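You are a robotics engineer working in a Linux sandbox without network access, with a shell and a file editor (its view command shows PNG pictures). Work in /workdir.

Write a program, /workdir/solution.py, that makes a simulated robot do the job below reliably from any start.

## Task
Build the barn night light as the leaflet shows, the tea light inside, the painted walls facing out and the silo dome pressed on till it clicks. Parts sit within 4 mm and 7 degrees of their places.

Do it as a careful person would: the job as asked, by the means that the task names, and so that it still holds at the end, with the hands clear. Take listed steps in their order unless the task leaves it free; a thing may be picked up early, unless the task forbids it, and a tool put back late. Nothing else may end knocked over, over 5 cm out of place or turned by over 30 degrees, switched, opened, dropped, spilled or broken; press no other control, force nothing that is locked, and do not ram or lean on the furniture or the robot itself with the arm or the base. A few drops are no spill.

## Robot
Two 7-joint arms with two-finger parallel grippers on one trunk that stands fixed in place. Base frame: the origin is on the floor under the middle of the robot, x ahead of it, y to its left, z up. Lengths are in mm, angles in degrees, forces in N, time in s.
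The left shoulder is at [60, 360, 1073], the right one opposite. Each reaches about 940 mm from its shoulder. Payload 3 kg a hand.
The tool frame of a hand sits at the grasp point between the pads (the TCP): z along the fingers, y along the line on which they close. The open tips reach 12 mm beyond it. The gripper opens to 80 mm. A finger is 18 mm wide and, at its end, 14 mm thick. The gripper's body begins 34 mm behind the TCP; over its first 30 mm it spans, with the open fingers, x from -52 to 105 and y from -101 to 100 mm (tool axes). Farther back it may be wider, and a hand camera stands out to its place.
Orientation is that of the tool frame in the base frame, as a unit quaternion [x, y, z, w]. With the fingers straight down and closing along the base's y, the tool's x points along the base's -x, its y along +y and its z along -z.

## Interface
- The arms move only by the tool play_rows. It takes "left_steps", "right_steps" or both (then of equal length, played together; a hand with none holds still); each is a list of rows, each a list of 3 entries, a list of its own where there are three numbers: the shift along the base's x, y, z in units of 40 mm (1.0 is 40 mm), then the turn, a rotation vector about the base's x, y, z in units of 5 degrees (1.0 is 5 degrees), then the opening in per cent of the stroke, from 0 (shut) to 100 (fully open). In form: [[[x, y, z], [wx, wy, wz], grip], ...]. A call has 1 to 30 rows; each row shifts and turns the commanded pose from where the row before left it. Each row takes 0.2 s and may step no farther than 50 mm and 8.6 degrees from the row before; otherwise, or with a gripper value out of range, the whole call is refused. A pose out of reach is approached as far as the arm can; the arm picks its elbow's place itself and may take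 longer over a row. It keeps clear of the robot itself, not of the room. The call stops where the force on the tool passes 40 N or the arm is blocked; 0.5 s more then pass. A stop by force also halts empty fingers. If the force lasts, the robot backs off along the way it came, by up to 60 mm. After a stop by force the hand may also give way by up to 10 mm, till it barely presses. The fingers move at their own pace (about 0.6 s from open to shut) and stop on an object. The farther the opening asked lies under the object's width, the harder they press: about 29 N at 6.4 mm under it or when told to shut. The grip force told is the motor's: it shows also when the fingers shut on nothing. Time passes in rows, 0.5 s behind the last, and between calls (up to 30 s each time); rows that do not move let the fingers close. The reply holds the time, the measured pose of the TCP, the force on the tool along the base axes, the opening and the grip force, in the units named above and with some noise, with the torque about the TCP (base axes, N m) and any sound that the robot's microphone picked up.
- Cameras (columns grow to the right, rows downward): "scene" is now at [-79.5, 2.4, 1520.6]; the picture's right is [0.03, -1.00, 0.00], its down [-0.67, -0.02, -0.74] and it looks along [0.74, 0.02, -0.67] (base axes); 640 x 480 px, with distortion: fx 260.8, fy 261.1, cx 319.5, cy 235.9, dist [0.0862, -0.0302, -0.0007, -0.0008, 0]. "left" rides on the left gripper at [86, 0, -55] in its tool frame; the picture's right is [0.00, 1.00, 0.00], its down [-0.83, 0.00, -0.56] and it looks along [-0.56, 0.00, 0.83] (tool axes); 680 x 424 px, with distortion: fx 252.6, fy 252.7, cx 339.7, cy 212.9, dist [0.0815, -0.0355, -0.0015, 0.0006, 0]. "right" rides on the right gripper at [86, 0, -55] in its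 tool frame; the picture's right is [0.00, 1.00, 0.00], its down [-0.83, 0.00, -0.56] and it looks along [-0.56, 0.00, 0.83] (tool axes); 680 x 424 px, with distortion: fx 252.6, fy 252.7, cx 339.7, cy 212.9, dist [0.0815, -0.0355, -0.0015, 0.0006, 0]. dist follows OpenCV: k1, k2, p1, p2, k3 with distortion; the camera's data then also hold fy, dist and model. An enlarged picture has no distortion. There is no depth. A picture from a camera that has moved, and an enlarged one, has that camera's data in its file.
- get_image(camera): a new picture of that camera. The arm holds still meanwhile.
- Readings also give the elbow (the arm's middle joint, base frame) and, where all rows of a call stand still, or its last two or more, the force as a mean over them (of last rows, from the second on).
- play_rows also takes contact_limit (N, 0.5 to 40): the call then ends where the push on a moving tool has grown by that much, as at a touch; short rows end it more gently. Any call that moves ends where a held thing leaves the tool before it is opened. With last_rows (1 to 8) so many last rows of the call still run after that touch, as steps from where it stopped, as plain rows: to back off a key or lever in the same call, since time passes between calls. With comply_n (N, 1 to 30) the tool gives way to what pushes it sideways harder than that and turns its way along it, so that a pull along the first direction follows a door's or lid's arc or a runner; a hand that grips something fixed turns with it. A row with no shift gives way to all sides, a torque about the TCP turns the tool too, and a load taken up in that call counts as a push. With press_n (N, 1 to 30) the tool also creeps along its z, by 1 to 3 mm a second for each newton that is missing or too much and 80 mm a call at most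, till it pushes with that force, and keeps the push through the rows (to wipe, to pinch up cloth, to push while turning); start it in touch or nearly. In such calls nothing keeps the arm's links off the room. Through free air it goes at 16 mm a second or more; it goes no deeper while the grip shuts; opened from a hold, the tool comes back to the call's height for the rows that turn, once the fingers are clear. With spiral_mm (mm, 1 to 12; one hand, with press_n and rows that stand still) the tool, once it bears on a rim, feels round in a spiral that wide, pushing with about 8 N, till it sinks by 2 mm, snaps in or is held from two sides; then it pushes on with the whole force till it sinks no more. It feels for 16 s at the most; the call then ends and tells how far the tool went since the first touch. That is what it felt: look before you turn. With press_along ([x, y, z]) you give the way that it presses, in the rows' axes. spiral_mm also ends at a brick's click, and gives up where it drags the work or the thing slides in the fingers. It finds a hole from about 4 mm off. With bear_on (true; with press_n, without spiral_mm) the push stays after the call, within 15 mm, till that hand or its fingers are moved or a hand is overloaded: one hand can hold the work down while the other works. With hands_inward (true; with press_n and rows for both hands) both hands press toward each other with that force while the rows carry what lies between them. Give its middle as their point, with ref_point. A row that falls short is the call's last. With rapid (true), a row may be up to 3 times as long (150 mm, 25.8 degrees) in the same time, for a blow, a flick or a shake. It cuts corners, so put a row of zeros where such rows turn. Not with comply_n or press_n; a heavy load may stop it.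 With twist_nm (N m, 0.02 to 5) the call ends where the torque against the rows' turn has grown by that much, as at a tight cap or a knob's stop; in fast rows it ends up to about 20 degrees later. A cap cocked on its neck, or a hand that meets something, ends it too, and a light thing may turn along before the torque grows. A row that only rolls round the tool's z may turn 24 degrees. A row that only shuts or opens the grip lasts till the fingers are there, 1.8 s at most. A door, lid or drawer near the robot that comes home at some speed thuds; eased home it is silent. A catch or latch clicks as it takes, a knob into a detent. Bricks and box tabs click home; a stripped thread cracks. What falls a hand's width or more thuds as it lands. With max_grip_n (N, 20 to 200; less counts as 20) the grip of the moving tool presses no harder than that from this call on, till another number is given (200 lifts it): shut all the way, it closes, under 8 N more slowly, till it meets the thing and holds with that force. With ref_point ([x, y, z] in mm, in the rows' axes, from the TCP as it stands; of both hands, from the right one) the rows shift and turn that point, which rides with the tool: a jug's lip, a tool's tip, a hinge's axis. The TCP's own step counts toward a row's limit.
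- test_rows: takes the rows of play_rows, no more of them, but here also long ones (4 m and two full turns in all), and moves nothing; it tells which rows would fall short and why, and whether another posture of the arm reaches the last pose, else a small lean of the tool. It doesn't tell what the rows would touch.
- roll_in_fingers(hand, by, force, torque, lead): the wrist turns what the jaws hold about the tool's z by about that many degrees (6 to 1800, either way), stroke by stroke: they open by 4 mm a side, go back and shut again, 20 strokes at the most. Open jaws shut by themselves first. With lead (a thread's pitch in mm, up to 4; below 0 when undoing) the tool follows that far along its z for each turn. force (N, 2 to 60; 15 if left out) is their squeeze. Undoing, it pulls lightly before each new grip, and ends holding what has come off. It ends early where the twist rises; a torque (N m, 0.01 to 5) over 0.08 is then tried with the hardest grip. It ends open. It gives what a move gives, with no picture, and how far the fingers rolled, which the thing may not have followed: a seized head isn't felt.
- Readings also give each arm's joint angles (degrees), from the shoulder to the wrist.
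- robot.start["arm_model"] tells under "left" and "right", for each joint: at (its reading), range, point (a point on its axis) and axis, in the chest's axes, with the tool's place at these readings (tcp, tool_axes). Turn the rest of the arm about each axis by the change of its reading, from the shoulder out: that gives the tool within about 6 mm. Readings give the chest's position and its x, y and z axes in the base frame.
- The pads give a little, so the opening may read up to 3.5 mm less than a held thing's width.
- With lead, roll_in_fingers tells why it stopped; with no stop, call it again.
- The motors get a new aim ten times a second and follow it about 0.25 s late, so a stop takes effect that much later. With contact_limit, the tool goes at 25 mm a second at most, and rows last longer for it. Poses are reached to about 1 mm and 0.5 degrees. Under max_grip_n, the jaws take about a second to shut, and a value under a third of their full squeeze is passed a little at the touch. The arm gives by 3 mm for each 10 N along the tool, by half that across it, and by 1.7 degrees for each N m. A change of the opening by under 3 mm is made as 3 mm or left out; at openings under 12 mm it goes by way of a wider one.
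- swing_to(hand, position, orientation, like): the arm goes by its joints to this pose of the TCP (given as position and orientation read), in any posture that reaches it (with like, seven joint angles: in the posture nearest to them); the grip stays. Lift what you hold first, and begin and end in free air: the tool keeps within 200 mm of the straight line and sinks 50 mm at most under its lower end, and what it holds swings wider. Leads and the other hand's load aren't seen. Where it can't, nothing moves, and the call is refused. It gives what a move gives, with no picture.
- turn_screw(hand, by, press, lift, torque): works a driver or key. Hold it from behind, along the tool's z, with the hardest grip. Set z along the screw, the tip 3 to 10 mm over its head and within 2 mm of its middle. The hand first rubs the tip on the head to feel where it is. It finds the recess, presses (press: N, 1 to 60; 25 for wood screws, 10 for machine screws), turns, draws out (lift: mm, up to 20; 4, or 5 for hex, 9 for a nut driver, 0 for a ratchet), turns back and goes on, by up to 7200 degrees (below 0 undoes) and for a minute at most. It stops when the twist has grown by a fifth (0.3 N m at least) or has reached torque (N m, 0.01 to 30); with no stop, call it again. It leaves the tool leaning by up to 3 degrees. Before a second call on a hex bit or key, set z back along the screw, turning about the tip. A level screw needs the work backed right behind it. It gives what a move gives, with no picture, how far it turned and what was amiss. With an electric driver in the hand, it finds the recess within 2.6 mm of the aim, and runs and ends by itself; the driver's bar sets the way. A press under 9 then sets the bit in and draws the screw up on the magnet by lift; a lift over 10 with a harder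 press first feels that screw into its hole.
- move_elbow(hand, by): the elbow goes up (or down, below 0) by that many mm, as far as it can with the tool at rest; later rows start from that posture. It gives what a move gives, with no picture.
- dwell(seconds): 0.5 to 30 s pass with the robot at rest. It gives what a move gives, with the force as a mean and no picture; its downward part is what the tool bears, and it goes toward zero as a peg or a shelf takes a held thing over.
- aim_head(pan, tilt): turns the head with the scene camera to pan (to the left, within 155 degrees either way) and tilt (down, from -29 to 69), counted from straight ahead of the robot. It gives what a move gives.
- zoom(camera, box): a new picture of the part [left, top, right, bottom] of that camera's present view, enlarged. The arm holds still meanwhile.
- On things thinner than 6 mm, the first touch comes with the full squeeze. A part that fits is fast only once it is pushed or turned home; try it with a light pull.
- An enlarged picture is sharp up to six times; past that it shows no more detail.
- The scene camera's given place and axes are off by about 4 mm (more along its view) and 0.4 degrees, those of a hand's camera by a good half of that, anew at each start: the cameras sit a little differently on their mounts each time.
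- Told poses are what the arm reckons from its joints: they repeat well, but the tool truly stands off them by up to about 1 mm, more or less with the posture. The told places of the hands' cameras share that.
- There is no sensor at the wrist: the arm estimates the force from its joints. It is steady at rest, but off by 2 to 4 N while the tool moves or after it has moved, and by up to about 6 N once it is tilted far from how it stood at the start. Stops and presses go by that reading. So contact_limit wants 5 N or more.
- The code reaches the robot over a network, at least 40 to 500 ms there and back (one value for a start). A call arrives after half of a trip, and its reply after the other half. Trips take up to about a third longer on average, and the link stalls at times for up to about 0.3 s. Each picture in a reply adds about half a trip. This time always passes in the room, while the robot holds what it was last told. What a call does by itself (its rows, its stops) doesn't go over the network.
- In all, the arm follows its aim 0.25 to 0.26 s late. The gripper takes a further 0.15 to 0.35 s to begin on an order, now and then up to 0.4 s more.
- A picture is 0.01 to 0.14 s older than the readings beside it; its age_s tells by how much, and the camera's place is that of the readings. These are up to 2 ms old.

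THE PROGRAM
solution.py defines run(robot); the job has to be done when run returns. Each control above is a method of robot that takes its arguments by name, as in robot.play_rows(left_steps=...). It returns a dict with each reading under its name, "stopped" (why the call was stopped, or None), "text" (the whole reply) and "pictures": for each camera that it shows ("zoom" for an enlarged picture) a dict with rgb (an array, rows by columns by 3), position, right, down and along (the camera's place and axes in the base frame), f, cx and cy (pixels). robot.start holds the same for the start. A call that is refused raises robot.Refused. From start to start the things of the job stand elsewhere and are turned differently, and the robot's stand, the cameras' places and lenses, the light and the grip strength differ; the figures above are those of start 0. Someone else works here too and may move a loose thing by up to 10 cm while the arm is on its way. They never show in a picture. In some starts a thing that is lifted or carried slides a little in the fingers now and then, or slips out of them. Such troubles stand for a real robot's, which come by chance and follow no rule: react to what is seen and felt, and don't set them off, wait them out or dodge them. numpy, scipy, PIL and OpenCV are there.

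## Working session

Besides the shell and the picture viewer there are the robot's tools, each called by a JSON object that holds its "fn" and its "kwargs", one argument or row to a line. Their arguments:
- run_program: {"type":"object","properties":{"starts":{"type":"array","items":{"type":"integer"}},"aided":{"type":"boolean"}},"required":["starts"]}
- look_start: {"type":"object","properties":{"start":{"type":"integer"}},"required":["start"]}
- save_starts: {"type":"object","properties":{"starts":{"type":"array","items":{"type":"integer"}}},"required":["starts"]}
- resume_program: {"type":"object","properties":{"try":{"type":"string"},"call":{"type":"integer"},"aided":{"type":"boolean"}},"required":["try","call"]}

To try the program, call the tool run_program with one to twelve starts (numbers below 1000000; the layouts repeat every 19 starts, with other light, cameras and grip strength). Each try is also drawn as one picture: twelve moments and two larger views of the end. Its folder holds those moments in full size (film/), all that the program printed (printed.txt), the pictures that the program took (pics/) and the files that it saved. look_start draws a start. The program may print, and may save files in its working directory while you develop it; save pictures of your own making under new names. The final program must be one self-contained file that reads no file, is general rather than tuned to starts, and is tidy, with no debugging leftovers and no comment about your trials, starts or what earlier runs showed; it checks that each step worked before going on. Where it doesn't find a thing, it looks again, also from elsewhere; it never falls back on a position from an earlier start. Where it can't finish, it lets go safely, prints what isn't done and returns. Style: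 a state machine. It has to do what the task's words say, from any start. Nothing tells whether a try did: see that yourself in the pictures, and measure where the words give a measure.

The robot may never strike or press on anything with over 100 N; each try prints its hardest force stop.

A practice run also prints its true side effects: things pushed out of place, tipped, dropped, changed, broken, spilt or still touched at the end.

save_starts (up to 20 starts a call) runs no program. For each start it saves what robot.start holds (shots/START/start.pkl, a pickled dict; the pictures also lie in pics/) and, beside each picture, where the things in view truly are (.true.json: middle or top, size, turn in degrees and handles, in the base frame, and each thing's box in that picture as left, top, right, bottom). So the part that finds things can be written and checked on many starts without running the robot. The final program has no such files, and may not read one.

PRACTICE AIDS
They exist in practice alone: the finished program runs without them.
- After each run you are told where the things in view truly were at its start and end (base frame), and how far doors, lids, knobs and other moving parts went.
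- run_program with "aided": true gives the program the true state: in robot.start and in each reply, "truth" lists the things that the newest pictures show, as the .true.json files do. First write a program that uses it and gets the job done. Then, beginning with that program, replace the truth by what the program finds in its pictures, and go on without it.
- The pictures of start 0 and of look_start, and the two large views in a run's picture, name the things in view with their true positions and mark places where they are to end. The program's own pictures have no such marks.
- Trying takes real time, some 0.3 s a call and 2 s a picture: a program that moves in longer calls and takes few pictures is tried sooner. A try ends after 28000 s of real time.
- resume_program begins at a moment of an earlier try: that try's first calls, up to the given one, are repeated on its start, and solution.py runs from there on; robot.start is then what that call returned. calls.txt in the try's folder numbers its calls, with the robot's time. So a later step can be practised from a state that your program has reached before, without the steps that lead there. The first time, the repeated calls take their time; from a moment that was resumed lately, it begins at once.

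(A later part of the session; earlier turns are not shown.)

```bash
cd /workdir; cat src/3_arm.py
```

```text
# --------------------------------------------------------------------- moving

DOWN = turn(y=180)          # the tool with its fingers straight down
PAD_MIDDLE = 3.5            # ahead of the TCP
FAST, STEADY, SLOW, CREEP = 32.0, 12.0, 2.5, 0.45      # mm a row


class Trouble(Exception):
    """Something did not go as planned; the job looks afresh and goes on."""


def lean_of(pose):
    """The rotation vector that tips a tool from straight down to this pose."""
    axis = np.cross(-UP, pose[:3, 2])
    return unit(axis) * np.degrees(np.arctan2(norm(axis), -pose[2, 2]))


def twist_of(pose):
    return yaw_of(turn(*-lean_of(pose)) @ pose @ DOWN)


def raised(pose, by):
    return shift(z=by) @ pose


def make_hand(pose, opening):
    palm = Thing("hand", PALM, None, pose)
    return [palm] + [Thing("finger", FINGER, palm, turn(z=side) @ shift(y=opening / 2)) for side in (0, 180)]


class Arm:
    """One arm with its hand and its camera."""

    def __init__(self, robot, side):
        start = robot.start
        self.robot, self.side, self.sign = robot, side, 1 if side == "left" else -1
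        self.shoulder = np.add(start["chest position"], start["arm_model"][side]["point"][0])
        self.hand = make_hand(DOWN, 0)
        self.palm = self.hand[0]
        self.clicked = False
        self.aim = DOWN         # the pose last asked for, from which the next rows count
        self.read(start)
        self.grip = min(self.opening, 80.0)
        self.told_mount = inv(self.pose) @ camera_of(start["pictures"][side])
        self.mount = self.told_mount
        self.rest = shift(430, 520 * self.sign, 1050) @ DOWN

    @property
    def pose(self):
        return self.palm.pose

    def read(self, reply):
        pose = shift(*reply[f"{self.side}_position"])
        pose[:3, :3] = Rotation.from_quat(reply[f"{self.side}_orientation"]).as_matrix()
        self.palm.pose = pose
        lag = six_of(inv(self.aim) @ pose)
        followed = not reply.get("stopped") and norm(lag[:3]) < 1.6 and norm(lag[3:]) < 0.7
        self.aim = self.aim @ motion(lag / 4) if followed else pose
        self.opening, self.joints = reply[f"{self.side}_opening"], reply[f"{self.side}_joint angles"]
        for finger, model in zip(self.hand[1:], make_hand(pose, self.opening)[1:]):
            finger.local = model.local
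        self.force = reply[f"{self.side}_wrist_force"]
        self.clicked |= any(sound in str(reply.get("heard")) for sound in ("snap", "click"))

    def holds(self, width):
        return -4.5 < self.opening - width < 1.5

    def posture(self, pose):
        """With the elbow up at this pose: the reach to spare, the wrist's bend and its roll."""
        upper_arm, lower_arm, elbow_kink = 326.6, 392.8, np.radians(12.1)
        along = pose[:3, 2]
        to_flange = pose[:3, 3] - 207 * along - self.shoulder
        forearm = unit(to_flange)
        for _ in range(3):
            crank = unit((forearm @ along) * along - forearm)
            to_wrist = to_flange + 88 * crank
            length = norm(to_wrist)
            cosine = (length ** 2 + lower_arm ** 2 - upper_arm ** 2) / (2 * length * lower_arm)
            rise = np.arcsin(to_wrist[2] / length) - np.arccos(min(cosine, 1)) - elbow_kink
            forearm = np.append(np.cos(rise) * unit(to_wrist[:2]), np.sin(rise))
        bend = np.degrees(np.arccos(forearm @ along)) * np.sign(forearm[2] - along[2])
        roll = self.sign * np.degrees(np.arctan2(pose[:3, 1] @ crank, pose[:3, 0] @ crank))
        return upper_arm + lower_arm - length, bend, wrap(roll + 45) - 45

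    def strain(self, pose):
        """How near a pose is to the arm's limits: 0 if it is easy, inf if it is beyond them."""
        spare, bend, roll = self.posture(pose)
        margins = np.array([spare - 4, bend - 14, 156 - abs(roll + 45)])
        if margins.min() < 0:
            return np.inf
        return 3 * (np.maximum(1 - margins / 22, 0) ** 2).sum()

    def line(self, start, goal, step=FAST):
        """One pose a row from start to goal, turning the way that the wrist can."""
        roll = self.sign * (self.posture(goal)[2] - self.posture(start)[2])
        twist = wrap(twist_of(goal) - twist_of(start) - roll) + roll
        way, tipping = goal[:3, 3] - start[:3, 3], lean_of(goal) - lean_of(start)
        count = int(np.ceil(max(norm(way) / step, np.hypot(twist, norm(tipping)) / 7, 1)))
        paces = np.r_[0.25, 0.6, np.ones(count - 1), 0.6, 0.25] if step > SLOW else np.ones(count)
        return [shift(*start[:3, 3] + t * way) @ turn(*lean_of(start) + t * tipping)
                @ turn(z=twist_of(start) + t * twist) @ DOWN for t in np.cumsum(paces) / paces.sum()]

    def move(self, *legs, opening=None, touch=None):
        """Goes through the legs, each (pose, mm a row). True if a touch of that force ended it."""
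        poses = [self.aim]
        for goal, step in legs:
            poses += self.line(poses[-1], goal, step)
        if opening is not None:
            self.grip = opening
        places = np.round([pose[:3, 3] for pose in poses], 1)       # the robot counts in tenths of a mm
        rows = [[(way / 40).tolist(), (six_of(b @ inv(a))[3:] / 5).tolist(), self.grip / 0.8]
                for way, a, b in zip(np.diff(places, axis=0), poses, poses[1:])]
        limit = {"contact_limit": touch} if touch else {}
        for first in range(0, len(rows), 30):
            reply = self.robot.play_rows(**{f"{self.side}_steps": rows[first:first + 30]}, **limit)
            self.aim = poses[min(first + 30, len(rows))]
            self.read(reply)
            if reply["stopped"]:
                if touch and "force" in reply["stopped"]:
                    return True
                raise Trouble(reply["stopped"])
        return False

    def push(self, force):
        """Pushes down till something clicks or the force is reached, and eases off again."""
        depth = 0
        while not self.clicked and self.force[2] < force and depth < 24:
            self.move((raised(self.aim, -2), CREEP))
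            depth += 2
        self.move((raised(self.aim, max(depth - 2, 0)), SLOW / 2))

        self.grip = opening
        rows = [[[0, 0, 0], [0, 0, 0], opening / 0.8]] * 2
        self.read(self.robot.play_rows(**{f"{self.side}_steps": rows}))

    def raise_elbow(self):
        if abs(self.joints[2]) > 25:
            self.read(self.robot.move_elbow(hand=self.side, by=300))

    def swing_to_rest(self):
        self.read(self.robot.swing_to(hand=self.side, position=self.rest[:3, 3].tolist(),
                                      orientation=[0, 1, 0, 0], like=[-23, -10, 0, 135, 0, 55, -23]))


# --------------------------------------------------------------- the leaflet


@dataclass
class Grasp:
    pose: np.ndarray        # the tool in the part's frame
    width: float
    cost: float


def grasps(width, heights, ways=(0, 180), leans=(0, 6, 13, 20, 28, 36), at=(0, 0)):
    """Grasps with the pads' middle at one of the heights, of which the first is best.

    Way 0 closes along the part's y; the tool leans about the line on which it closes.
    """
    return [Grasp(shift(*at, height) @ turn(z=way) @ turn(y=lean) @ DOWN @ shift(z=-PAD_MIDDLE),
                  width, abs(lean) / 20 + rank / 2)
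            for rank, height in enumerate(heights) for way in ways
            for lean in sorted({side * lean for lean in leans for side in (-1, 1)})]


ANY_TURN = tuple(range(0, 360, 15))
GRASPS = {
    TEA_LIGHT: grasps(36, (14.5, 16), (0,)),
    GABLE: grasps(8, (80,), leans=(0, 10, 20)),
    WALL: grasps(8, (45, 48.5), leans=(0,)),
    ROOF: grasps(22, (61, 62.5), (90, -90), (0, 10, 20, 28, 36, 44, 52, 60)),
    CUPOLA: grasps(34, (21.5,), (0, 90, 180, -90)),
    HEART: grasps(8, (20, 24)),
    WHITE_RING: grasps(46, (26,), (0,), (0, 10, 20)),
    RED_RING: grasps(46, (26,), (0,), (0, 10, 20)),
    DOME: grasps(49, (11.5, 13), (0,)),
    SUNFLOWER: grasps(8, (42,)),
    PINE: grasps(8, (60, 68)),
    FENCE: grasps(56, (23, 28), (90, -90)) + grasps(8, (28,)),
    BOARD: grasps(10, (78, 88), ANY_TURN, (0, 15, 28, 40, 50), DOWEL[:2]),
}


@dataclass(eq=False)
class Step:
    """A part and where it goes."""
    part: Thing
    base: Thing             # None for the table
    seat: np.ndarray        # on the base
    entries: tuple = (TAB,)     # heights over the seat at which the part enters something tight
    short: float = 0.0      # the hand has no room to take it lower than this
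    tip: float = 0.0        # it is tipped by this much about its x on the way in
    grasps: list = None
    clicks: bool = False

    @property
    def goal(self):
        return self.base.pose @ self.seat if self.base else self.seat

    @property
    def release(self):
        """The part's pose where the hand lets go of it."""
        return self.goal @ shift(z=(self.short - TAB) / 2) @ turn(x=self.tip) @ shift(z=(self.short + TAB) / 2)


def leaflet(board, rack):
    """The kit's parts in the order in which they go on."""
    def racked(name, shape, x, y):
        return Thing(name, shape, rack, shift(x, y))

    def on_dowel(name, shape, height):
        over = DOWEL[2] - height
        return Step(Thing(name, shape), board, shift(*DOWEL[:2], height), (over,), max(over - 60.5, 0),
                    clicks=shape is DOME)

    roof, cupola = Thing("roof", ROOF), Thing("cupola", CUPOLA)
    between_gables = (62, 58, 54, TAB)
    return [
        Step(Thing("tea light", TEA_LIGHT), board, shift(*BARN, -3), (3,)),
        Step(racked("front gable", GABLE, 64, 105.5), board, shift(-35, -22)),
        Step(racked("back gable", GABLE, -64, 105.5), board, shift(-35, 66) @ turn(z=180)),
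        Step(racked("left wall", WALL, -64, 35), board, shift(-79, 22) @ turn(z=-90), between_gables),
        Step(racked("right wall", WALL, 64, 35), board, shift(9, 22) @ turn(z=90), between_gables,
             short=5.0, tip=-3.0, grasps=grasps(8, (55,), leans=(0,))),
        Step(roof, board, shift(*BARN, 48), (10, 6)),
        Step(cupola, roof, shift(z=65)),
        Step(racked("heart", HEART, 0, -100), cupola, shift(z=28)),
        on_dowel("lower white ring", WHITE_RING, 0),
        on_dowel("red ring", RED_RING, 30),
        on_dowel("upper white ring", WHITE_RING, 60),
        on_dowel("dome", DOME, 90),
        Step(racked("left sunflower", SUNFLOWER, -32, -35), board, shift(-125, -12)),
        Step(racked("right sunflower", SUNFLOWER, 32, -35), board, shift(128, -14)),
        Step(racked("right pine", PINE, 100, -35), board, shift(134, 58)),
        Step(racked("left pine", PINE, -100, -35), board, shift(-128, 58)),
        Step(racked("left fence", FENCE, 82, -100), board, shift(-115, -66)),
        Step(racked("right fence", FENCE, -82, -100), board, shift(75, -66)),
    ]
```

```bash
cd /workdir; cat src/4_bench.py
```

```text
# ------------------------------------------------------ the bench and its plan

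TABLE_HEIGHT = 740.0
UPRIGHT_REACH = 786.0       # from the shoulder, with the fingers straight down and some to spare
LOOK_HEIGHT = 60.0          # of the hand over a grasp when it looks
PICTURE = np.array([680, 424])


def flat(pose):
    return np.array([*pose[:2, 3], yaw_of(pose)])


def spots(places, points):
    """Where points (k, 2) of a thing lie when it stands at places (..., x y yaw)."""
    turned = np.exp(1j * np.radians(places[..., None, 2])) * (np.array(points) @ (1, 1j))
    return places[..., None, :2] + np.stack([turned.real, turned.imag], -1)


def footprint(size):
    return oblong(0, 0, *size[:2])


def outside(places, size, points):
    """How far the nearest of the points (..., k, 2) lies outside a slab at these places."""
    local = ((points - places[..., None, :2]) @ (1, 1j)) * np.exp(-1j * np.radians(places[..., None, 2]))
    over = np.stack([abs(local.real), abs(local.imag)], -1) - size[:2]
    return (norm(np.maximum(over, 0)) + np.minimum(over.max(-1), 0)).min(-1)


def between(boards, racks):
    return np.minimum(outside(boards, BOARD_SIZE, spots(racks, footprint(RACK_SIZE))),
                      outside(racks, RACK_SIZE, spots(boards, footprint(BOARD_SIZE))))


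def girth(thing):
    return norm(thing.corners()[:, :2] - thing.middle()[:2]).max()


@dataclass
class Plan:
    """A grasp that suits both ends of a move, with the turn that the part has at each."""
    arm: Arm
    grasp: Grasp
    first: int
    last: int


@dataclass
class Haul:
    """A slide of the board or the rack over the table, by something that stands in it."""
    base: Thing
    handles: list
    way: np.ndarray         # x, y and yaw along it

    @property
    def size(self):
        return BOARD_SIZE if self.base.shape is BOARD else RACK_SIZE

    @property
    def goal(self):
        return shift(*self.way[-1, :2], self.base.pose[2, 3]) @ turn(z=self.way[-1, 2])


class Bench:
    """What is known of the table and its things, and the ways to look at and reach them."""

    def __init__(self, robot):
        self.robot = robot
        self.arms = self.left, self.right = Arm(robot, "left"), Arm(robot, "right")
        self.board, self.rack = Thing("board", BOARD), Thing("rack", RACK)
        self.steps = leaflet(self.board, self.rack)
        self.things = [self.board, self.rack] + [step.part for step in self.steps]
        self.colour = np.zeros(3)
        self.scene_error = np.eye(4)
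        self.front_edge = self.overview = self.rack_home = None
        self.calibrated = False

    def known(self):
        return [thing for thing in self.things if thing.known]

    def loose(self):
        return [thing for thing in self.known()[2:] if thing.carrier is None]

    def missing(self):
        return sorted((thing for thing in self.things if thing.local is None), key=lambda t: -t.shape.radius)

    # Getting about.

    def travel(self, arm, goal, opening=None):
        """Up, across above everything, and down to the goal."""
        carried = [t for t in arm.hand + self.known() if t.rides_on(arm.palm)]
        points = apply(inv(arm.pose), np.vstack([t.corners() for t in carried]))
        hang = max(-(points @ pose[2, :3]).min() for pose in (arm.pose, goal))
        track = np.linspace(arm.pose[:2, 3], goal[:2, 3], 20)
        tops = [t.corners()[:, 2].max() for t in self.known()
                if t not in carried and norm(track - t.middle()[:2]).min() < 150 + girth(t)]
        level = max(max(tops + [TABLE_HEIGHT + 75]) + 28 + hang, min(arm.pose[2, 3], goal[2, 3]))
        up, over = (raised(pose, max(level - pose[2, 3], 0)) for pose in (arm.pose, goal))
        if up[2, 3] > arm.pose[2, 3] + 3:
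            arm.move((up, FAST))
        arm.raise_elbow()
        arm.move((over, FAST), opening=opening)
        if over[2, 3] > goal[2, 3] + 1:
            arm.move((goal, 2 * STEADY))

    def rest(self, but=None):
        """Takes the arms out of the way and out of the scene camera's view."""
        for arm in self.arms:
            if arm is not but and norm(arm.pose[:3, 3] - arm.rest[:3, 3]) > 20:
                if self.board.known:
                    self.travel(arm, arm.rest)
                arm.swing_to_rest()

    # Looking.

    def view(self, picture, camera):
        return View(picture, camera, self.things + self.left.hand + self.right.hand, TABLE_HEIGHT, self.colour)

    def look(self, arm, points=None):
        """A picture from the hand, enlarged on the points if there are any."""
        low, high = np.zeros(2), PICTURE
        if points is not None:
            local = apply(inv(arm.pose @ arm.mount), points)
            pixels = PICTURE / 2 + 260 * local[:, :2] / np.maximum(local[:, 2:], 1)
            size = PICTURE * np.clip(((np.ptp(pixels, axis=0) + 50) / PICTURE).max(), 0.3, 1)
            low = np.clip((pixels.min(0) + pixels.max(0) - size) / 2, 0, PICTURE - size)
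            high = low + size
        picture = self.robot.zoom(camera=arm.side, box=[int(v) for v in (*low, *high)])["pictures"]["zoom"]
        arm.palm.pose = camera_of(picture) @ inv(arm.told_mount)
        return self.view(picture, arm.pose @ arm.mount)

    @staticmethod
    def aimed(arm, target, bearing, height):
        """The pose with this bearing and height from which the camera looks at the target, or near it."""
        camera = shift(z=height) @ bearing @ arm.mount
        seen = camera[:3, 3] + camera[:3, 2] * (target[2] - camera[2, 3]) / camera[2, 2]
        pose = shift(*(target - seen)[:2], height) @ bearing
        while arm.posture(pose)[0] < 30:
            pose[:2, 3] += 5 * unit(arm.shoulder[:2] - pose[:2, 3])
        return pose

    def viewpoints(self, arm, thing):
        """Poses of the hand for looking at the thing, those that show most of it first."""
        def merit(pose):
            blank = {"rgb": np.zeros((*PICTURE[::-1], 3)), "f": 500, "cx": PICTURE[0] / 2, "cy": PICTURE[1] / 2}
            view = View(blank, pose @ arm.mount, self.things, TABLE_HEIGHT, self.colour)
            contrast = np.minimum(norm(view.edges([thing])[2]) - 30, 40).clip(0).sum()
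            return contrast / (150 + abs(arm.posture(pose)[2] - arm.posture(arm.pose)[2]))

        height = max(t.corners()[:, 2].max() for t in self.known()) + 45
        poses = [self.aimed(arm, thing.middle(), turn(z=side) @ DOWN, height) for side in range(-150, 180, 30)]
        return sorted((pose for pose in poses if arm.strain(pose) < 1), key=merit, reverse=True)

    def survey(self):
        """Finds the table and all that stands on it with the scene camera."""
        self.rest()
        self.robot.aim_head(pan=2, tilt=42)
        picture = self.robot.zoom(camera="scene", box=[160, 120, 480, 360])["pictures"]["zoom"]
        view = self.overview = self.view(picture, self.scene_error @ camera_of(picture))
        if self.front_edge is None:
            self.find_table(view)
        for thing in self.known():
            if thing.carrier is None and not self.settle(view, thing, 6, 0):
                thing.local = None
        for thing in self.missing():
            self.search(view, thing)

    def sweep(self):
        """Looks down on the table with the hands' cameras till nothing is missing."""
        for (x, y), arm in itertools.product([(780, 200), (850, -60), (680, 420)], self.arms[::-1]):
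            if self.missing():
                self.rest(but=arm)
                target = np.array([x, y * arm.sign, TABLE_HEIGHT])
                self.travel(arm, self.aimed(arm, target, turn(y=15) @ DOWN, 1030), 80)
                view = self.look(arm)
                view.balance()
                for thing in self.missing():
                    self.search(view, thing)

    def find_table(self, view):
        xs, ys = np.arange(400, 1000, 2.0), np.arange(-400, 400, 10.0)
        pixels = view.project(np.stack(np.meshgrid(xs, ys, TABLE_HEIGHT), -1)[:, :, 0])
        colours = view.sample(view.rgb, pixels)
        top = colours[:, xs > 580].reshape(-1, 3).astype(float)
        self.colour[:] = np.median(top, 0)
        for _ in range(5):
            self.colour[:] = top[np.argsort(norm(top - self.colour))[:len(top) // 2]].mean(0)
        bare = (norm(unit(colours) - unit(self.colour)) < 0.06) & (norm(colours) > 0.75 * norm(self.colour))
        begins = xs[(gaussian_filter1d(bare * 1.0, 2, axis=1) > 0.5).argmax(1)]
        self.front_edge = least_squares(lambda line: np.polyval(line, ys) - begins,
                                        [0, np.median(begins)], loss="cauchy", f_scale=3).x

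    def on_table(self, points):
        """How far behind the table's front edge the points (..., 2) lie."""
        return points[..., 0] - np.polyval(self.front_edge, points[..., 1])

    @staticmethod
    def settle(view, thing, reach, rise=1.0):
        """Fits a thing that stands on the table near where it is thought to be."""
        before = thing.pose
        slab = thing.shape in (BOARD, RACK)
        spread = (reach, reach, rise * slab, 0, 0, 0 if thing.shape in ROUND else 60 * reach / thing.shape.radius)
        thing.pose = raised(before, TABLE_HEIGHT - thing.corners()[:, 2].min())
        match = fit([view], thing, spread, reach, shift(*thing.middle()))
        if thing.shape is CUPOLA and norm(view.eye - thing.middle()) < 300:     # only its louvres tell its front
            first = thing.pose
            thing.pose = first @ turn(z=90 if yaw_of(first) < -90 else -90)
            other = fit([view], thing, spread, 2, shift(*thing.middle()))
            if (other.share - 0.5) * other.count > (match.share - 0.5) * match.count + 5:
                match = other
            else:
                thing.pose = first
        found = match.good(0.42 if slab else 0.55)
        if not found:
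            thing.pose = before
        return found

    def search(self, view, thing):
        """Looks for a thing all over a picture."""
        yaws = {BOARD: range(-150, -29, 6), RACK: range(-138, -41, 6), ROOF: range(-180, 0, 10),
                CUPOLA: range(-120, -30, 30)}.get(thing.shape, [-90])
        stances = [shift(z=TABLE_HEIGHT - thing.shape.corners[:, 2].min()) @ turn(z=yaw) for yaw in yaws]
        thing.carrier = thing.local = best = None
        best_share = 0.62
        for thing.local in view.guesses(thing.shape, stances, 6):
            match = fit([view], thing, (10, 10, 0, 0, 0, 15 * (len(yaws) > 1)), 12)
            if match.share > best_share and match.count > 50 and all(
                    gap(thing, other) > -3 for other in self.known() if not other.rides_on(thing)):
                best, best_share = thing.pose, match.share
        thing.local = best

    def calibrate_hand(self, arm):
        """Finds how the hand's camera sits on its mount, from views of the board from all sides."""
        self.rest(but=arm)
        views = []
        for side in (-110, -55, 0, 55) if arm is self.left else (110, 55, 0, -55):
            target = apply(self.board.pose, (-50 * arm.sign, -30, 0))
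            self.travel(arm, self.aimed(arm, target, turn(z=side) @ turn(y=18) @ DOWN, target[2] + 180), 80)
            view = self.look(arm)
            if any(refine([view], self.board, (reach / 2, reach / 2, 4, 0.7, 0.7, 3), reach, 0.6) for reach in (16, 36)):
                views.append((arm.pose, inv(view.camera) @ self.board.pose))
        if len(views) < 3:
            raise Trouble(f"the {arm.side} camera does not find the board")

        def mount_and_board(x):
            return arm.told_mount @ motion(x[:6]), shift(*x[6:9]) @ turn(z=x[9])

        def errors(x):
            mount, board = mount_and_board(x)
            seen = [six_of(inv(board) @ tool @ mount @ shown) / (0.4, 0.4, 0.4, 0.1, 0.1, 0.06)
                    for tool, shown in views]
            level = (x[8] - TABLE_HEIGHT - BOARD_SIZE[2]) / 0.5
            return np.r_[np.ravel(seen), x[:6] / (2.5, 2.5, 2.5, 0.3, 0.3, 0.3), level]

        start = np.r_[np.zeros(6), self.board.pose[:3, 3], yaw_of(self.board.pose)]
        arm.mount, self.board.pose = mount_and_board(least_squares(errors, start, loss="soft_l1", f_scale=2).x)

    def calibrate_scene(self):
        """Shifts the scene camera so that it sees the board where the hands have found it."""
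        measured = self.board.pose
        if not any(refine([self.overview], self.board, (reach, reach, 10, 0, 0, 2), reach, 0.6) for reach in (14, 36)):
            raise Trouble("the board has moved")
        self.scene_error = measured @ inv(self.board.pose)
        self.board.pose, self.front_edge, self.calibrated = measured, None, True

    # Choosing grasps.

    def crowding(self, tool, opening, part):
        """How tight it is for the hand on its way down to this pose: 0 if free, inf if it would touch."""
        cost = 0.0
        for height in (0, 20, 50):
            hand = make_hand(raised(tool, height), opening)
            lowest = [piece.corners()[:, 2].min() - TABLE_HEIGHT for piece in hand]
            rooms = np.array([gap(piece, thing, 9) for piece in hand for thing in self.known()
                              if thing is not part or piece is hand[0]] + [lowest[0] - 3])
            if rooms.min() < 1 or min(lowest) < 1.5:
                return np.inf
            cost = max(cost, 4 * (np.maximum(1 - rooms / 9, 0) ** 2).sum())
        return cost

    def plan(self, mover, part, choices, firsts, lasts, arms=None):
        """The best grasp of `part` that takes `mover` from one of `firsts` to one of `lasts`."""
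        rest, hold = mover.local, inv(mover.pose) @ part.pose

        def in_reach(arm, grasp, poses):
            tools = [pose @ hold @ grasp.pose for pose in poses]
            costs = [max(arm.strain(tool), arm.strain(raised(tool, 1000 - tool[2, 3]) if tool[2, 3] < 900 else tool) / 2)
                     + abs(arm.posture(tool)[2]) / 150 for tool in tools]
            return sorted((cost, k) for k, cost in enumerate(costs) if cost < np.inf)

        def clearest(grasp, poses, ranked, bound):
            best = None
            for cost, k in ranked:
                if cost < bound - 0.3:
                    mover.pose = poses[k]
                    cost += self.crowding(part.pose @ grasp.pose, grasp.width + 12, part)
                    if cost < bound:
                        bound, best = cost, k
            return bound, best

        options = [(arm, grasp, in_reach(arm, grasp, firsts), in_reach(arm, grasp, lasts))
                   for arm in arms or self.arms for grasp in choices]
        options = sorted((o for o in options if o[2] and o[3]), key=lambda o: o[1].cost + o[2][0][0] + o[3][0][0])
        best, bound = None, 1e3
        for arm, grasp, starts, ends in options:
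            start_cost, first = clearest(grasp, firsts, starts, bound - grasp.cost - ends[0][0])
            end_cost, last = clearest(grasp, lasts, ends, bound - grasp.cost - start_cost)
            if first is not None and last is not None:
                best, bound = Plan(arm, grasp, first, last), grasp.cost + start_cost + end_cost
        mover.local = rest
        return best

    # Bringing the board and the rack into reach.

    def overreach(self, arm, points):
        return norm(points - arm.shoulder[:2]).max(-1) - UPRIGHT_REACH

    def haul_for(self, part):
        """The haul that has to come before this part, if any."""
        if self.rack_home is None:
            self.rack_home = flat(self.rack.pose) + (-8, 24, 0)     # a little room for the board
        if part.shape is TEA_LIGHT:
            return None
        return self.rack_haul() or (self.board_haul() if part.shape is GABLE else None)

    def best_haul(self, base, handles, ways, costs):
        """The cheapest of the ways (n, k, 3) on which the board and the rack stay apart."""
        board, rack = (ways, flat(self.rack.pose)) if base is self.board else (flat(self.board.pose), ways)
        room = between(board, rack)
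        costs = costs + 40 * np.maximum(np.minimum(room[:, 0] - 1, 14) - room.min(1), 0)
        costs += 10 * np.maximum(14 - room[:, -1], 0) + 0.1 * norm((ways[:, -1] - ways[:, 0]) * (1, 1, 4))
        way = ways[costs.argmin()]
        return Haul(base, handles, way) if norm((way[-1] - way[0]) * (1, 1, 3)) > 7 else None

    def rack_haul(self):
        """The rack comes forward while its plates are out of reach, and then goes back."""
        parts = [thing for thing in self.things if thing.carrier is self.rack]
        if not parts:
            return None
        here, slots = flat(self.rack.pose), [part.local[:2, 3] for part in parts]
        ends = self.rack_home + grid(np.arange(-200, 1, 4), np.arange(0, 41, 4), [0])
        too_far = self.overreach(self.left, spots(ends, slots))
        if self.overreach(self.left, spots(self.rack_home, slots)) < 0:
            ends, too_far = self.rack_home[None], np.zeros(1)
            if norm((here - self.rack_home) * (1, 1, 1.5)) < 14:
                return None
        elif self.overreach(self.left, spots(here, slots)) < 4:
            return None
        handles = sorted(parts, key=lambda part: (part.shape is not SUNFLOWER, abs(part.local[0, 3])))
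        costs = 10 * np.maximum(too_far + 6, 0)
        return self.best_haul(self.rack, handles, np.linspace(here, ends, 9, axis=1), costs)

    def board_haul(self):
        """The board comes by its dowel till the front gable can go in, and by that gable the rest of the way."""
        gable = self.steps[1].part
        steered = gable.carrier is self.board
        far_points = [(-35, 66), (-150, 58), (142, 58), (170, -14)] if steered else [(-35, -22)]

        def misfits(places):
            too_far = self.overreach(self.left, spots(places, far_points))
            overhang = 5 - self.on_table(spots(places, [(-134, -66), (94, -66)])).min(-1)
            if not steered:
                return np.stack([too_far, overhang], -1)
            return np.stack([too_far, overhang, 8 - between(places, self.rack_home),
                             self.overreach(self.right, spots(places, [DOWEL[:2]]))], -1)

        here = flat(self.board.pose)
        if misfits(here).max() < 4:
            return None
        if steered:
            ends = grid(np.arange(560, 760, 4), np.arange(-100, 240, 5), np.arange(-126, -70, 2))
            ends = ends[np.argsort(misfits(ends).max(1))[:4000]]
            ways = np.linspace(here, ends, 9, axis=1)
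        else:
            ways = self.trailing(here, grid(np.arange(-160, 61, 4), np.arange(-80, 121, 4)))
        corners = self.on_table(spots(ways[:, -1], footprint(BOARD_SIZE))).min(1)
        misfit = misfits(ways[:, -1])
        costs = (10 * np.maximum(misfit, 0) + np.maximum(misfit + 12, 0) ** 2 / 8).sum(1)
        return self.best_haul(self.board, [gable if steered else self.board], ways,
                              costs + 0.5 * np.maximum(10 - corners, 0))

    @staticmethod
    def trailing(here, pulls):
        """The ways of the board when its dowel is pulled by so much; it swings as it follows."""
        friction_radius, stages = 125, 8
        ways = [np.tile(here, (len(pulls), 1))]
        for _ in range(stages):
            dowel = spots(ways[-1], [DOWEL[:2]])[:, 0]
            lever, pull = dowel - ways[-1][:, :2], pulls / stages
            swing = (lever[:, 0] * pull[:, 1] - lever[:, 1] * pull[:, 0]) / (friction_radius ** 2 + norm(lever) ** 2)
            at_dowel = np.c_[dowel + pull, ways[-1][:, 2] + np.degrees(swing)]
            ways.append(np.c_[spots(at_dowel, [-DOWEL[:2]])[:, 0], at_dowel[:, 2]])
        return np.stack(ways, 1)

    def in_the_way(self, haul):
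        """The loose things that a haul would push or hem in."""
        def hindered(thing):
            room = outside(haul.way, haul.size, thing.corners()[:, :2])
            return room.min() < min(room[0] - 3, 25) or (thing.shape is CUPOLA and room[-1] < min(room[0], 60))
        return [thing for thing in self.loose() if hindered(thing)]

    def free_places(self, thing, haul=None):
        """Poses on bare table, to the right of the work, in which the thing could wait; nearest first."""
        places = np.stack(np.meshgrid(*SEARCHED, TABLE_HEIGHT), -1)[:, :, 0]
        pixels = self.overview.project(places)
        bare = (self.overview.sample(self.overview.likeness(self.colour), pixels) > 0.4) & self.overview.shows(pixels)
        bare = cv2.medianBlur(bare.astype(np.uint8), 3)
        points = places[::3, ::3, :2].reshape(-1, 2)
        room = 4 * cv2.distanceTransform(bare, cv2.DIST_L2, 3)[::3, ::3].ravel() + 25
        room = np.minimum(room, self.on_table(points) + 20)
        for other in self.loose():
            room = np.minimum(room, norm(points - other.middle()[:2]) - girth(other))
        slabs = [(flat(self.board.pose)[None], BOARD_SIZE), (flat(self.rack.pose)[None], RACK_SIZE)]
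        for way, size in slabs + ([(haul.way, haul.size)] if haul else []):
            room = np.minimum(room, outside(way[:, None], size, points[:, None]).min(0) - 25)
        room -= girth(thing)
        cost = (norm(points - thing.middle()[:2]) + 3 * np.maximum(points[:, 1] + 240, 0)
                + 6 * np.maximum(60 - room, 0))
        fit = np.flatnonzero((room > 38) & (self.overreach(self.right, points[:, None]) < -20))
        return [shift(*points[k], TABLE_HEIGHT) @ turn(z=-90) for k in fit[np.argsort(cost[fit])]]
```

```bash
cd /workdir; cat src/5_job.py
```

```text
# -------------------------------------------------------------------- the job

TOUCH = 9.0             # N; what counts as meeting something
CLICK_FORCE = 31.0
PATIENCE = 6            # how often anything is tried for the sake of one part


class Job:
    """The state machine. Each state is a method that returns the next state.

    survey (> seek) (> calibrate) > choose, and from there
        drag > choose                                   to bring the board or the rack into reach,
        make_room > pick > ... > release > survey       to put a loose part somewhere else,
        pick > carry > insert > release > check (> press > check) > choose      to put a part on.
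    A Trouble in any state leads to recover, and one too many to finish.
    """

    def __init__(self, robot):
        self.robot, self.bench = robot, Bench(robot)
        self.todo = list(self.bench.steps)
        self.step = self.haul = self.plan = None
        self.way_back = None        # the step that returns the held part to where it was taken
        self.surveyed = False       # since the hands were last at work
        self.troubles = self.detours = self.tries = 0

    def run(self):
        state = self.survey
        while state:
            try:
                state = state()
            except (Trouble, self.robot.Refused) as trouble:
                print(f"Trouble: {trouble}")
                self.troubles += 1
                if state == self.finish:
                    break
                state = self.recover if self.troubles < PATIENCE else self.finish
        print("Not done: " + ", ".join(step.part.name for step in self.todo) if self.todo else "All parts are on.")

    @property
    def arm(self):
        return self.plan.arm

    # The states.

    def survey(self):
        """Looks over the table with the scene camera."""
        self.bench.survey()
        self.surveyed = True
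        return self.seek if self.bench.missing() else self.choose

    def seek(self):
        """Looks with the hands' cameras for what the scene camera does not show."""
        self.bench.sweep()
        if self.bench.missing():
            raise Trouble("cannot find the " + ", ".join(thing.name for thing in self.bench.missing()))
        return self.choose

    def calibrate(self):
        """Brings the three cameras into agreement."""
        for arm in self.bench.arms:
            self.bench.calibrate_hand(arm)
        self.bench.calibrate_scene()
        return self.survey

    def choose(self):
        """Decides what comes next: a part, or what has to be moved for its sake."""
        bench = self.bench
        if not self.todo:
            return self.finish
        if not bench.calibrated:
            return self.calibrate
        self.step, self.tries = self.todo[0], 0
        self.haul = bench.haul_for(self.step.part) if self.detours < 2 * PATIENCE else None
        if not self.surveyed and (self.haul or self.step.part.carrier is None):
            return self.survey
        if self.haul:
            return self.make_room if bench.in_the_way(self.haul) else self.drag
        self.plan = self.plan_for(self.step)
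        return self.pick if self.plan else self.make_room

    def make_room(self):
        """Finds another place for a thing that hinders the haul or the grasp."""
        bench, wanted = self.bench, self.haul.base if self.haul else self.step.part
        near = sorted((t for t in bench.loose() if gap(t, wanted, 70) < 70), key=lambda t: gap(t, wanted, 70))
        self.detours += 1
        for thing in bench.in_the_way(self.haul) if self.haul else near * (self.detours < PATIENCE):
            places = bench.free_places(thing, self.haul)
            for place in places[:1] + places[5::len(places) // 8 + 1]:
                self.step = Step(thing, None, place, ())
                self.plan = self.plan_for(self.step)
                if self.plan:
                    return self.pick
        raise Trouble(f"there is no way to move the {wanted.name}")

    def drag(self):
        """Slides the board or the rack over the table."""
        bench, haul, base = self.bench, self.haul, self.haul.base
        self.detours += 1
        for handle in haul.handles:
            goal = haul.goal
            if handle is base:      # the dowel turns in the fingers
                goal = shift(*(apply(goal, DOWEL) - apply(base.pose, DOWEL))) @ base.pose
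            self.plan = bench.plan(base, handle, GRASPS[handle.shape], [base.pose], [goal])
            if self.plan:
                break
        else:
            raise Trouble(f"cannot reach the {base.name}")
        self.grasp(handle)
        end = goal @ inv(base.pose) @ self.arm.pose
        end[2, 3] = self.arm.pose[2, 3]
        give = 4 * unit(end[:3, 3] - self.arm.pose[:3, 3])
        self.arm.move((shift(*give) @ end, 6), (end, SLOW))
        base.pose = haul.goal
        self.let_go()
        return self.choose if bench.settle(bench.look(self.arm), base, 25) else self.survey

    def pick(self):
        """Takes the part and lifts it clear."""
        part, arm = self.step.part, self.arm
        part.pose = part.pose @ turn(z=self.turns(part)[self.plan.first])
        self.grasp(part)
        self.way_back = Step(part, part.carrier, part.local, (TAB,) if part.carrier else ())
        part.hand_to(arm.palm)
        off = six_of(part.local @ self.plan.grasp.pose) * (1, 0, 1, 0, 1, 0)    # the pads centre it
        part.local = motion(off) @ inv(self.plan.grasp.pose)
        arm.clicked = False
        arm.move((raised(arm.pose, 14), 2 * SLOW))
        return self.carry

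    def carry(self):
        """Brings the part over its place."""
        self.expect_hold()
        self.bench.travel(self.arm, self.tool_at(max(self.step.entries, default=0) + 32))
        return self.insert

    def insert(self):
        """Lines the part up by sight and lowers it till it is in; each new try is a little to the side."""
        step, arm = self.step, self.arm
        entry = max(step.entries, default=0)
        self.line_up()
        if not arm.move((self.tool_at(entry + 12), 2 * SLOW), (self.tool_at(entry + 5), SLOW), touch=TOUCH):
            self.line_up()
            legs = []
            for height in step.entries:
                legs += [(self.tool_at(height + 1.5), SLOW), (self.tool_at(max(height - 2.5, step.short)), CREEP)]
            bottom = (step.short or -1.5) - max(self.sag() - 1, 0)
            if min(step.entries, default=9) > step.short + 4:
                legs += [(self.tool_at(step.short + 1.5), SLOW if step.short else SLOW / 2)]
            arm.move(*legs, (self.tool_at(bottom), CREEP), touch=TOUCH)
        self.expect_hold()
        if step.part.pose[2, 3] - step.release[2, 3] < 1.8 + 1.5 * step.clicks:
            return self.release
        self.tries += 1
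        arm.move((raised(arm.pose, self.tool_at(entry + 15)[2, 3] - arm.pose[2, 3]), 2 * SLOW))
        if self.tries > PATIENCE:
            raise Trouble(f"the {step.part.name} does not go in")
        return self.insert

    def release(self):
        """Lets go of the part, after pushing it home if it is one that clicks."""
        step = self.step
        if step.clicks:
            self.arm.push(CLICK_FORCE)
        step.part.carrier, step.part.local = step.base, step.seat
        self.way_back, self.tries = None, 0
        self.let_go()
        return self.check if step is self.todo[0] else self.survey

    def check(self):
        """Looks whether the part sits in its place."""
        bench, step, part = self.bench, self.step, self.step.part
        for viewpoint in bench.viewpoints(self.arm, part)[:4]:
            bench.travel(self.arm, viewpoint)
            view = bench.look(self.arm, np.vstack([part.corners() + d for d in box(50, 50, (0,), 0)[0]]))
            self.find_base(view)
            if fit([view], part, (0.4, 0.4, 3, 2, 2, 0 if part.shape in ROUND else 1), 6).good(0.45):
                break
            part.local = step.seat
        else:
            raise Trouble(f"the {part.name} does not show in its place")
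        off = six_of(inv(step.seat) @ part.local)
        unclicked = step.clicks and not self.arm.clicked and (off[2] > 1 or not self.tries)
        if off[2] > 2.2 or norm(off[3:]) > 4 or unclicked:
            return self.press
        print(f"The {part.name} is on.")
        self.todo.pop(0)
        self.troubles = self.detours = 0
        return self.choose

    def press(self):
        """Presses the part home with the shut fingers."""
        step, part, arm = self.step, self.step.part, self.arm
        self.tries += 1
        choices = grasps(-12, (part.shape.corners[:, 2].max() + 12 - PAD_MIDDLE,), (0, 90, 180, -90), (0, 15))
        plan = self.bench.plan(part, part, choices, [part.pose], [step.goal], [arm])
        if self.tries > 2 or not plan:
            if step.clicks:     # a pull on it could lift the board
                return self.finish
            raise Trouble(f"the {part.name} does not go home")
        home = step.goal @ plan.grasp.pose
        proud = part.pose[2, 3] - step.goal[2, 3]
        self.bench.travel(arm, raised(home, proud + 20), 0)
        arm.move((raised(home, proud + 4), SLOW), (raised(home, -4), CREEP), touch=TOUCH)
        if step.clicks:
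            arm.push(CLICK_FORCE)
        arm.move((raised(arm.pose, LOOK_HEIGHT), STEADY))
        part.local = step.seat
        return self.check

    def recover(self):
        """Takes back a part that is still held; otherwise frees the hand for a fresh look."""
        back = self.way_back
        if back and self.arm.holds(self.plan.grasp.width):
            self.step, self.plan.last, self.tries = back, 0, 0
            return self.carry
        if back:
            back.part.carrier, back.part.local, self.way_back = back.base, back.seat, None
        if self.plan and self.arm.grip == 0:
            self.let_go()
        return self.survey

    def finish(self):
        """Sets down what is still held and takes the hands away."""
        if self.way_back and self.arm.holds(self.plan.grasp.width):
            drop = TABLE_HEIGHT - self.step.part.corners()[:, 2].min()
            self.arm.move((raised(self.arm.pose, drop), SLOW), touch=TOUCH)
            self.step.part.hand_to(None)
        if self.plan and self.arm.grip == 0:
            self.let_go()
        self.bench.rest()

    # What the states share.

    @staticmethod
    def turns(part):
        """The turns about its z that leave a part the same."""
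        return ANY_TURN if part.shape in ROUND else (0,)

    def plan_for(self, step):
        part = step.part
        turns = [turn(z=angle) for angle in self.turns(part)]
        return self.bench.plan(part, part, step.grasps or GRASPS[part.shape],
                               [part.pose @ t for t in turns], [step.release @ t for t in turns])

    def tool_at(self, height):
        """The tool's pose that has the held part so far over its seat."""
        part = self.step.part
        release = self.step.release @ turn(z=self.turns(part)[self.plan.last])
        probe = 0.6 * max(self.tries - 1, 0) ** 0.5 * np.exp(2.4j * self.tries)
        return shift(probe.real, probe.imag, height - self.step.short) @ release @ inv(part.local)

    def grasp(self, part):
        """Goes over the part, looks, goes down and shuts the fingers on it."""
        bench, arm, grasp, base = self.bench, self.arm, self.plan.grasp, part.root()
        small = base in bench.loose()
        self.surveyed = False
        bench.rest(but=arm)
        bench.travel(arm, raised(part.pose @ grasp.pose, LOOK_HEIGHT), grasp.width + 12)
        if not bench.settle(bench.look(arm, part.corners() if small else None), base, 8):
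            raise Trouble(f"the {base.name} is not where it was")
        tool = part.pose @ grasp.pose
        if abs(wrap(twist_of(tool) - twist_of(arm.pose))) > 20:
            raise Trouble(f"the {base.name} faces another way")
        overlap = part.corners()[:, 2].max() - tool[2, 3] + 13
        arm.move((raised(tool, overlap + 8), STEADY))
        if small:
            seen = part.pose
            if not bench.settle(bench.look(arm), part, 4) or norm((part.pose - seen)[:2, 3]) > 2:
                raise Trouble(f"the {part.name} has moved")
            part.pose = seen
        if arm.move((raised(tool, 4), SLOW), touch=TOUCH) or arm.move((tool, SLOW / 2), touch=TOUCH):
            raise Trouble(f"the fingers met something at the {part.name}")
        arm.set_grip(0)
        if not arm.holds(grasp.width):
            raise Trouble(f"the fingers missed the {part.name}")

    def expect_hold(self):
        if not self.arm.holds(self.plan.grasp.width):
            raise Trouble(f"the {self.step.part.name} has slipped out")

    def let_go(self):
        self.arm.set_grip(self.plan.grasp.width + 10)
        self.arm.move((raised(self.arm.pose, LOOK_HEIGHT), STEADY))

    def find_base(self, view):
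        """Fits what the part goes on. True if it shows."""
        base = self.step.base
        found = self.bench.settle(view, base.root(), 4)
        if base.carrier:
            found = refine([view], base, (1, 1, 0.5, 0.5, 0.5, 1), 3)
        return found

    def sag(self):
        """How far the held part has slid down in the fingers."""
        return (self.arm.pose @ inv(self.plan.grasp.pose))[2, 3] - self.step.part.pose[2, 3]

    def line_up(self):
        """Measures the place and the held part, which may have slid, in one picture."""
        arm, part = self.arm, self.step.part
        self.expect_hold()
        view = self.bench.look(arm)
        if self.step.base and not self.find_base(view):
            raise Trouble(f"the {self.step.base.name} is not where it was")
        upright = shift(*arm.pose[:3, 3]) @ turn(z=twist_of(arm.pose))
        held = best = part.pose
        best_score = 0.4
        for slide in [0] + [sag - self.sag() for sag in range(0, 25, 3) if abs(sag - self.sag()) > 1]:
            part.pose = raised(held, -slide)
            match = fit([view], part, (0.4, 0.5, 1.2 if slide else 0.4, 0.2, 0.4, 0.2), 2.2 if slide else 3, upright)
            score = (match.share + match.least) / 2 + (0 if slide else 0.1 / (1 + self.tries))
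            if score > best_score:
                best, best_score = part.pose, score
        part.pose = best


def run(robot):
    Job(robot).run()
```

```bash
cd /workdir; cat dd.py; echo ------; cat t14.py; echo ------; cat fake.py; echo -----; cat ed.py; cat lg.sh; cat pic.py; ls keep; ls runs
```

```text
import rf
from rf import *
def samples():
    out=[]
    for d in sorted(glob.glob('/workdir/keep/020_*')):
        n='20_'+d.split('start')[1]
        for s in fits(n): s['run']=n;out.append(s)
    return out
def views(s):
    """views sharing one set of things, each with its own hands"""
    V=[];things=None
    for r in s['views']:
        v,t=scene(s['run'],r)
        things=things or v.things[:-6];v.things=things+v.things[-6:];V.append(v)
    return V,things[s['views'][0]['thing']]
def truth(s,V,part):
    c=[q for r in s['views'] for q in r['truth'] if part.name.split()[-1] in q['name'] and q['centre'][2]>700 and all(norm(t.middle()-q['centre'])>5 for t in V[0].things if t.known)]
    c=[q for q in c if norm((s['site']-q['centre'])[:2])<(60 if 'ring' in part.name else 260)]
    return min(c,key=lambda q:norm(s['site']-q['centre'])) if c else None
if __name__=='__main__':
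    S=samples();ims=[];ims2=[]
    for i,s in enumerate(S):
        V,part=views(s);q=truth(s,V,part);c=np.array(q['centre']) if q else s['site']
        v=min(V,key=lambda v:norm((v.project(c)-v.size/2)/v.size));p=v.project(c);k=170/(150*v.focal/norm(c-v.eye))
        im=cv2.warpAffine(v.rgb.astype(np.uint8),np.array([[k,0,85-k*p[0]],[0,k,85-k*p[1]]]),(170,170))
        cv2.putText(im,f"{i} {part.name.split()[-1][:4]} "+(f"t{q['tilt']} d{norm((s['site']-c)[:2]):.0f}" if q else '?'),(2,12),0,.42,(0,255,0),1,cv2.LINE_AA)
        (ims2 if part.shape in rf.ROUND+(rf.ROOF,rf.CUPOLA) else ims).append(im)
    show(ims,8,out='m1.png');show(ims2,9,out='m2.png');print(len(ims),len(ims2),V[0].size,V[0].focal)
------
from dd import *
S=samples();ims=[]
for i in map(int,sys.argv[1:]):
    V,part=views(S[i]);v=V[0]
    ims+=[fitsize(draw(v,[t for t in v.things[:-6] if t.known],2)),fitsize(np.repeat((v.strange_edges().max(0)*255).astype(np.uint8)[...,None],3,2))]
show(ims,2)
print({k:len(getattr(rf,k).points) for k in 'GABLE WALL PINE SUNFLOWER HEART FENCE ROOF CUPOLA DOME'.split()})
------
# kinematic stand-in: perfect perception, checks reach and clearance along all rows
import sys,pickle,time,glob
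import vt
exec(compile(open('/workdir/final.py').read(),'final.py','exec'))
np.set_printoptions(suppress=True,precision=0,linewidth=200)
class V:
    eye=np.zeros(3)
    def fit(s,*a,**k): return Match(1,100,1)
    def refine(s,*a,**k): return True
    def project(s,P): return P[...,:2]
    def shows(s,p): return np.ones(p.shape[:-1],bool)
    def likeness(s,c): return None
    def sample(s,i,p): return (abs(p[...,1])<650)*1.0
class R:
    class Refused(Exception): pass
    def __init__(s):
        s.start=pickle.load(open('shots/0/start.pkl','rb'));s.P={h:shift(*s.start[h+'_position'])@DOWN for h in('left','right')};s.o={'left':80,'right':80};s.t=0;s.n=0;s.bad={}
    def reply(s):
        r=dict(stopped=None,heard='click');s.n+=1;s.t+=.8
        for h,P in s.P.items(): r.update({h+'_position':P[:3,3],h+'_orientation':Rotation.from_matrix(P[:3,:3]).as_quat(),h+'_opening':s.o[h],h+'_joint angles':[0]*7,h+'_wrist_force':[0,0,0]})
        return r
    def swing_to(s,hand,position,**k): s.P[hand]=shift(*position)@DOWN;return s.reply()
    def play_rows(s,**k):
        h='left' if 'left_steps' in k else 'right';b=s.job.bench;arm=getattr(b,h)
        for d,w,g in k[h+'_steps']:
            assert norm(np.array(d))*40<=50 and norm(np.array(w))*5<=8.6 and 0<=g<=100
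            P=turn(*np.array(w)*5)@s.P[h];P[:3,3]=s.P[h][:3,3]+np.array(d)*40;s.P[h]=P;s.t+=.2
            s.o[h]=g*.8 if g else max(s.job.plan.grasp.width,0)
            sp,be,ro=arm.posture(P);nm=s.job.step.part.name if s.job.step else ''
            if sp<2 or be<8 or abs(ro+45)>160: s.bad[nm,'lim']=np.array([sp,be,ro,*P[:3,3]])
            if norm(np.array(d))*40>7:
                for t in b.known():
                    if not t.rides_on(arm.palm) and gap(make_hand(P,0)[0],t)<1: s.bad[nm,'hit '+t.name]=P[:3,3]
        return s.reply()
def go(name,L,verbose=False):
    r=R();j=r.job=Job(r);b=j.bench;out=[]
    m=dict(board='board',rack='rack',roof='roof',red='red ring',w1='lower white ring',w2='upper white ring',dome='dome',cup='cupola',tea='tea light')
    T={t.name:t for t in b.things}
    for k,n in m.items(): T[n].local=L[k]
    def survey(*a): b.rest();b.front_edge=L['edge'];b.overview=V()
    b.survey=survey;b.look=lambda *a,**k:V();b.calibrated=True
    for st in('pick','drag'):
        def w(st=st,f=getattr(j,st)):
            if st=='drag': out.append(f'HAUL {j.haul.base.name} {j.haul.way[0]}>{j.haul.way[-1]}')
            elif j.step.base is None: out.append(f'aside {j.step.part.name} {j.arm.side[0]} {j.step.seat[:2,3]}')
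            elif verbose: out.append(f'{j.step.part.name} {j.arm.side[0]} lean{norm(lean_of(j.plan.grasp.pose)):.0f} tw{twist_of(j.plan.grasp.pose):.0f} z{j.plan.grasp.pose[2,3]:.0f}')
            if len(out)>45: raise SystemError(out)
            return f()
        setattr(j,st,w)
    global print
    import builtins
    print=lambda *a:out.append(a[0]) if 'is on' not in a[0] else None
    t0=time.time();j.run();print=builtins.print
    print(name,'; '.join(out),r.bad,f'sim {r.t:.0f}s calls {r.n} cpu {time.time()-t0:.0f}',flush=True)
if __name__=='__main__':
    LS=pickle.load(open('data/layouts.pkl','rb'))
    ks=[int(a) for a in sys.argv[1:] if a!='v'] or sorted(LS)
    for k in ks: go(k,LS[k],'v' in sys.argv)
-----
def sub(f,a,b,n=1):
    f='/workdir/'+(f if '.' in f else {'1':'src/1_kit.py','2':'src/2_vision.py','3':'src/3_arm.py','4':'src/4_bench.py','5':'src/5_job.py'}[f])
    s=open(f).read();assert s.count(a)==n,(s.count(a),a);open(f,'w').write(s.replace(a,b))
#!/bin/bash
# lg.sh RUNDIR from to  : compact log between call numbers
awk -v a=$2 -v b=$3 '{n=substr($1,2)+0; if(n>=a&&n<=b)print}' runs/$1/log.txt | sed -E 's/ q \[[^]]*\]//; s/play_ //; s/ +/ /g; s/\[ /[/g; s/the force on the tool changed by as much as was asked/TOUCH/' | grep -v " zoom " | cut -c1-${4:-200}
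# pic.py RUN_START:call ... -> m.png with the zoom picture at or after that call
import sys,glob,cv2,numpy as np
from dev import show
ims=[]
for a in sys.argv[1:]:
    n,c=a.split(':');d=(glob.glob('/workdir/keep/%03d_start%s'%(int(n.split('_')[0]),n.split('_')[1]))+glob.glob('/workdir/runs/%03d_start%s'%(int(n.split('_')[0]),n.split('_')[1])))[0]
    zs=[int(l[1:].split()[0]) for l in open(d+'/log.txt') if '] zoom ' in l];i=min(i for i,z in enumerate(zs) if z>=int(c))
    im=cv2.imread(sorted(glob.glob(d+'/pics/*_zoom.png'),key=lambda f:int(f.split('/')[-1].split('_')[0]))[i])[:,:,::-1]
    s=min(680/im.shape[1],424/im.shape[0]);im=cv2.resize(im,None,fx=s,fy=s);o=np.zeros((424,680,3),np.uint8);o[:im.shape[0],:im.shape[1]]=im[:424,:680];ims.append(o);print(zs[i])
show(ims,2)
015_start19
015_start4
017_start10
017_start19
017_start4
017_start7
018_start10
018_start11
018_start19
018_start2
018_start3
018_start6
018_start7
018_start9
019_start1
019_start10
019_start11
019_start12
019_start13
019_start14
019_start2
019_start5
019_start7
019_start8
020_start20
020_start21
020_start22
020_start24
020_start25
020_start26
020_start30
020_start32
002_start0
004_start0
005_start0
006_start0
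007_start0
008_start0
009_start4
009_start5
010_start5
011_start8
012_start4
012_start8
013_start19
013_start20
013_start23
013_start29
014_start19
015_start19
015_start4
016_start19
017_start10
017_start19
017_start4
017_start7
018_start10
018_start11
018_start19
018_start2
018_start3
018_start6
018_start7
018_start9
019_start1
019_start10
019_start11
019_start12
019_start13
019_start14
019_start2
019_start5
019_start7
019_start8
020_start20
020_start21
020_start22
020_start24
020_start25
020_start26
020_start30
020_start32
```

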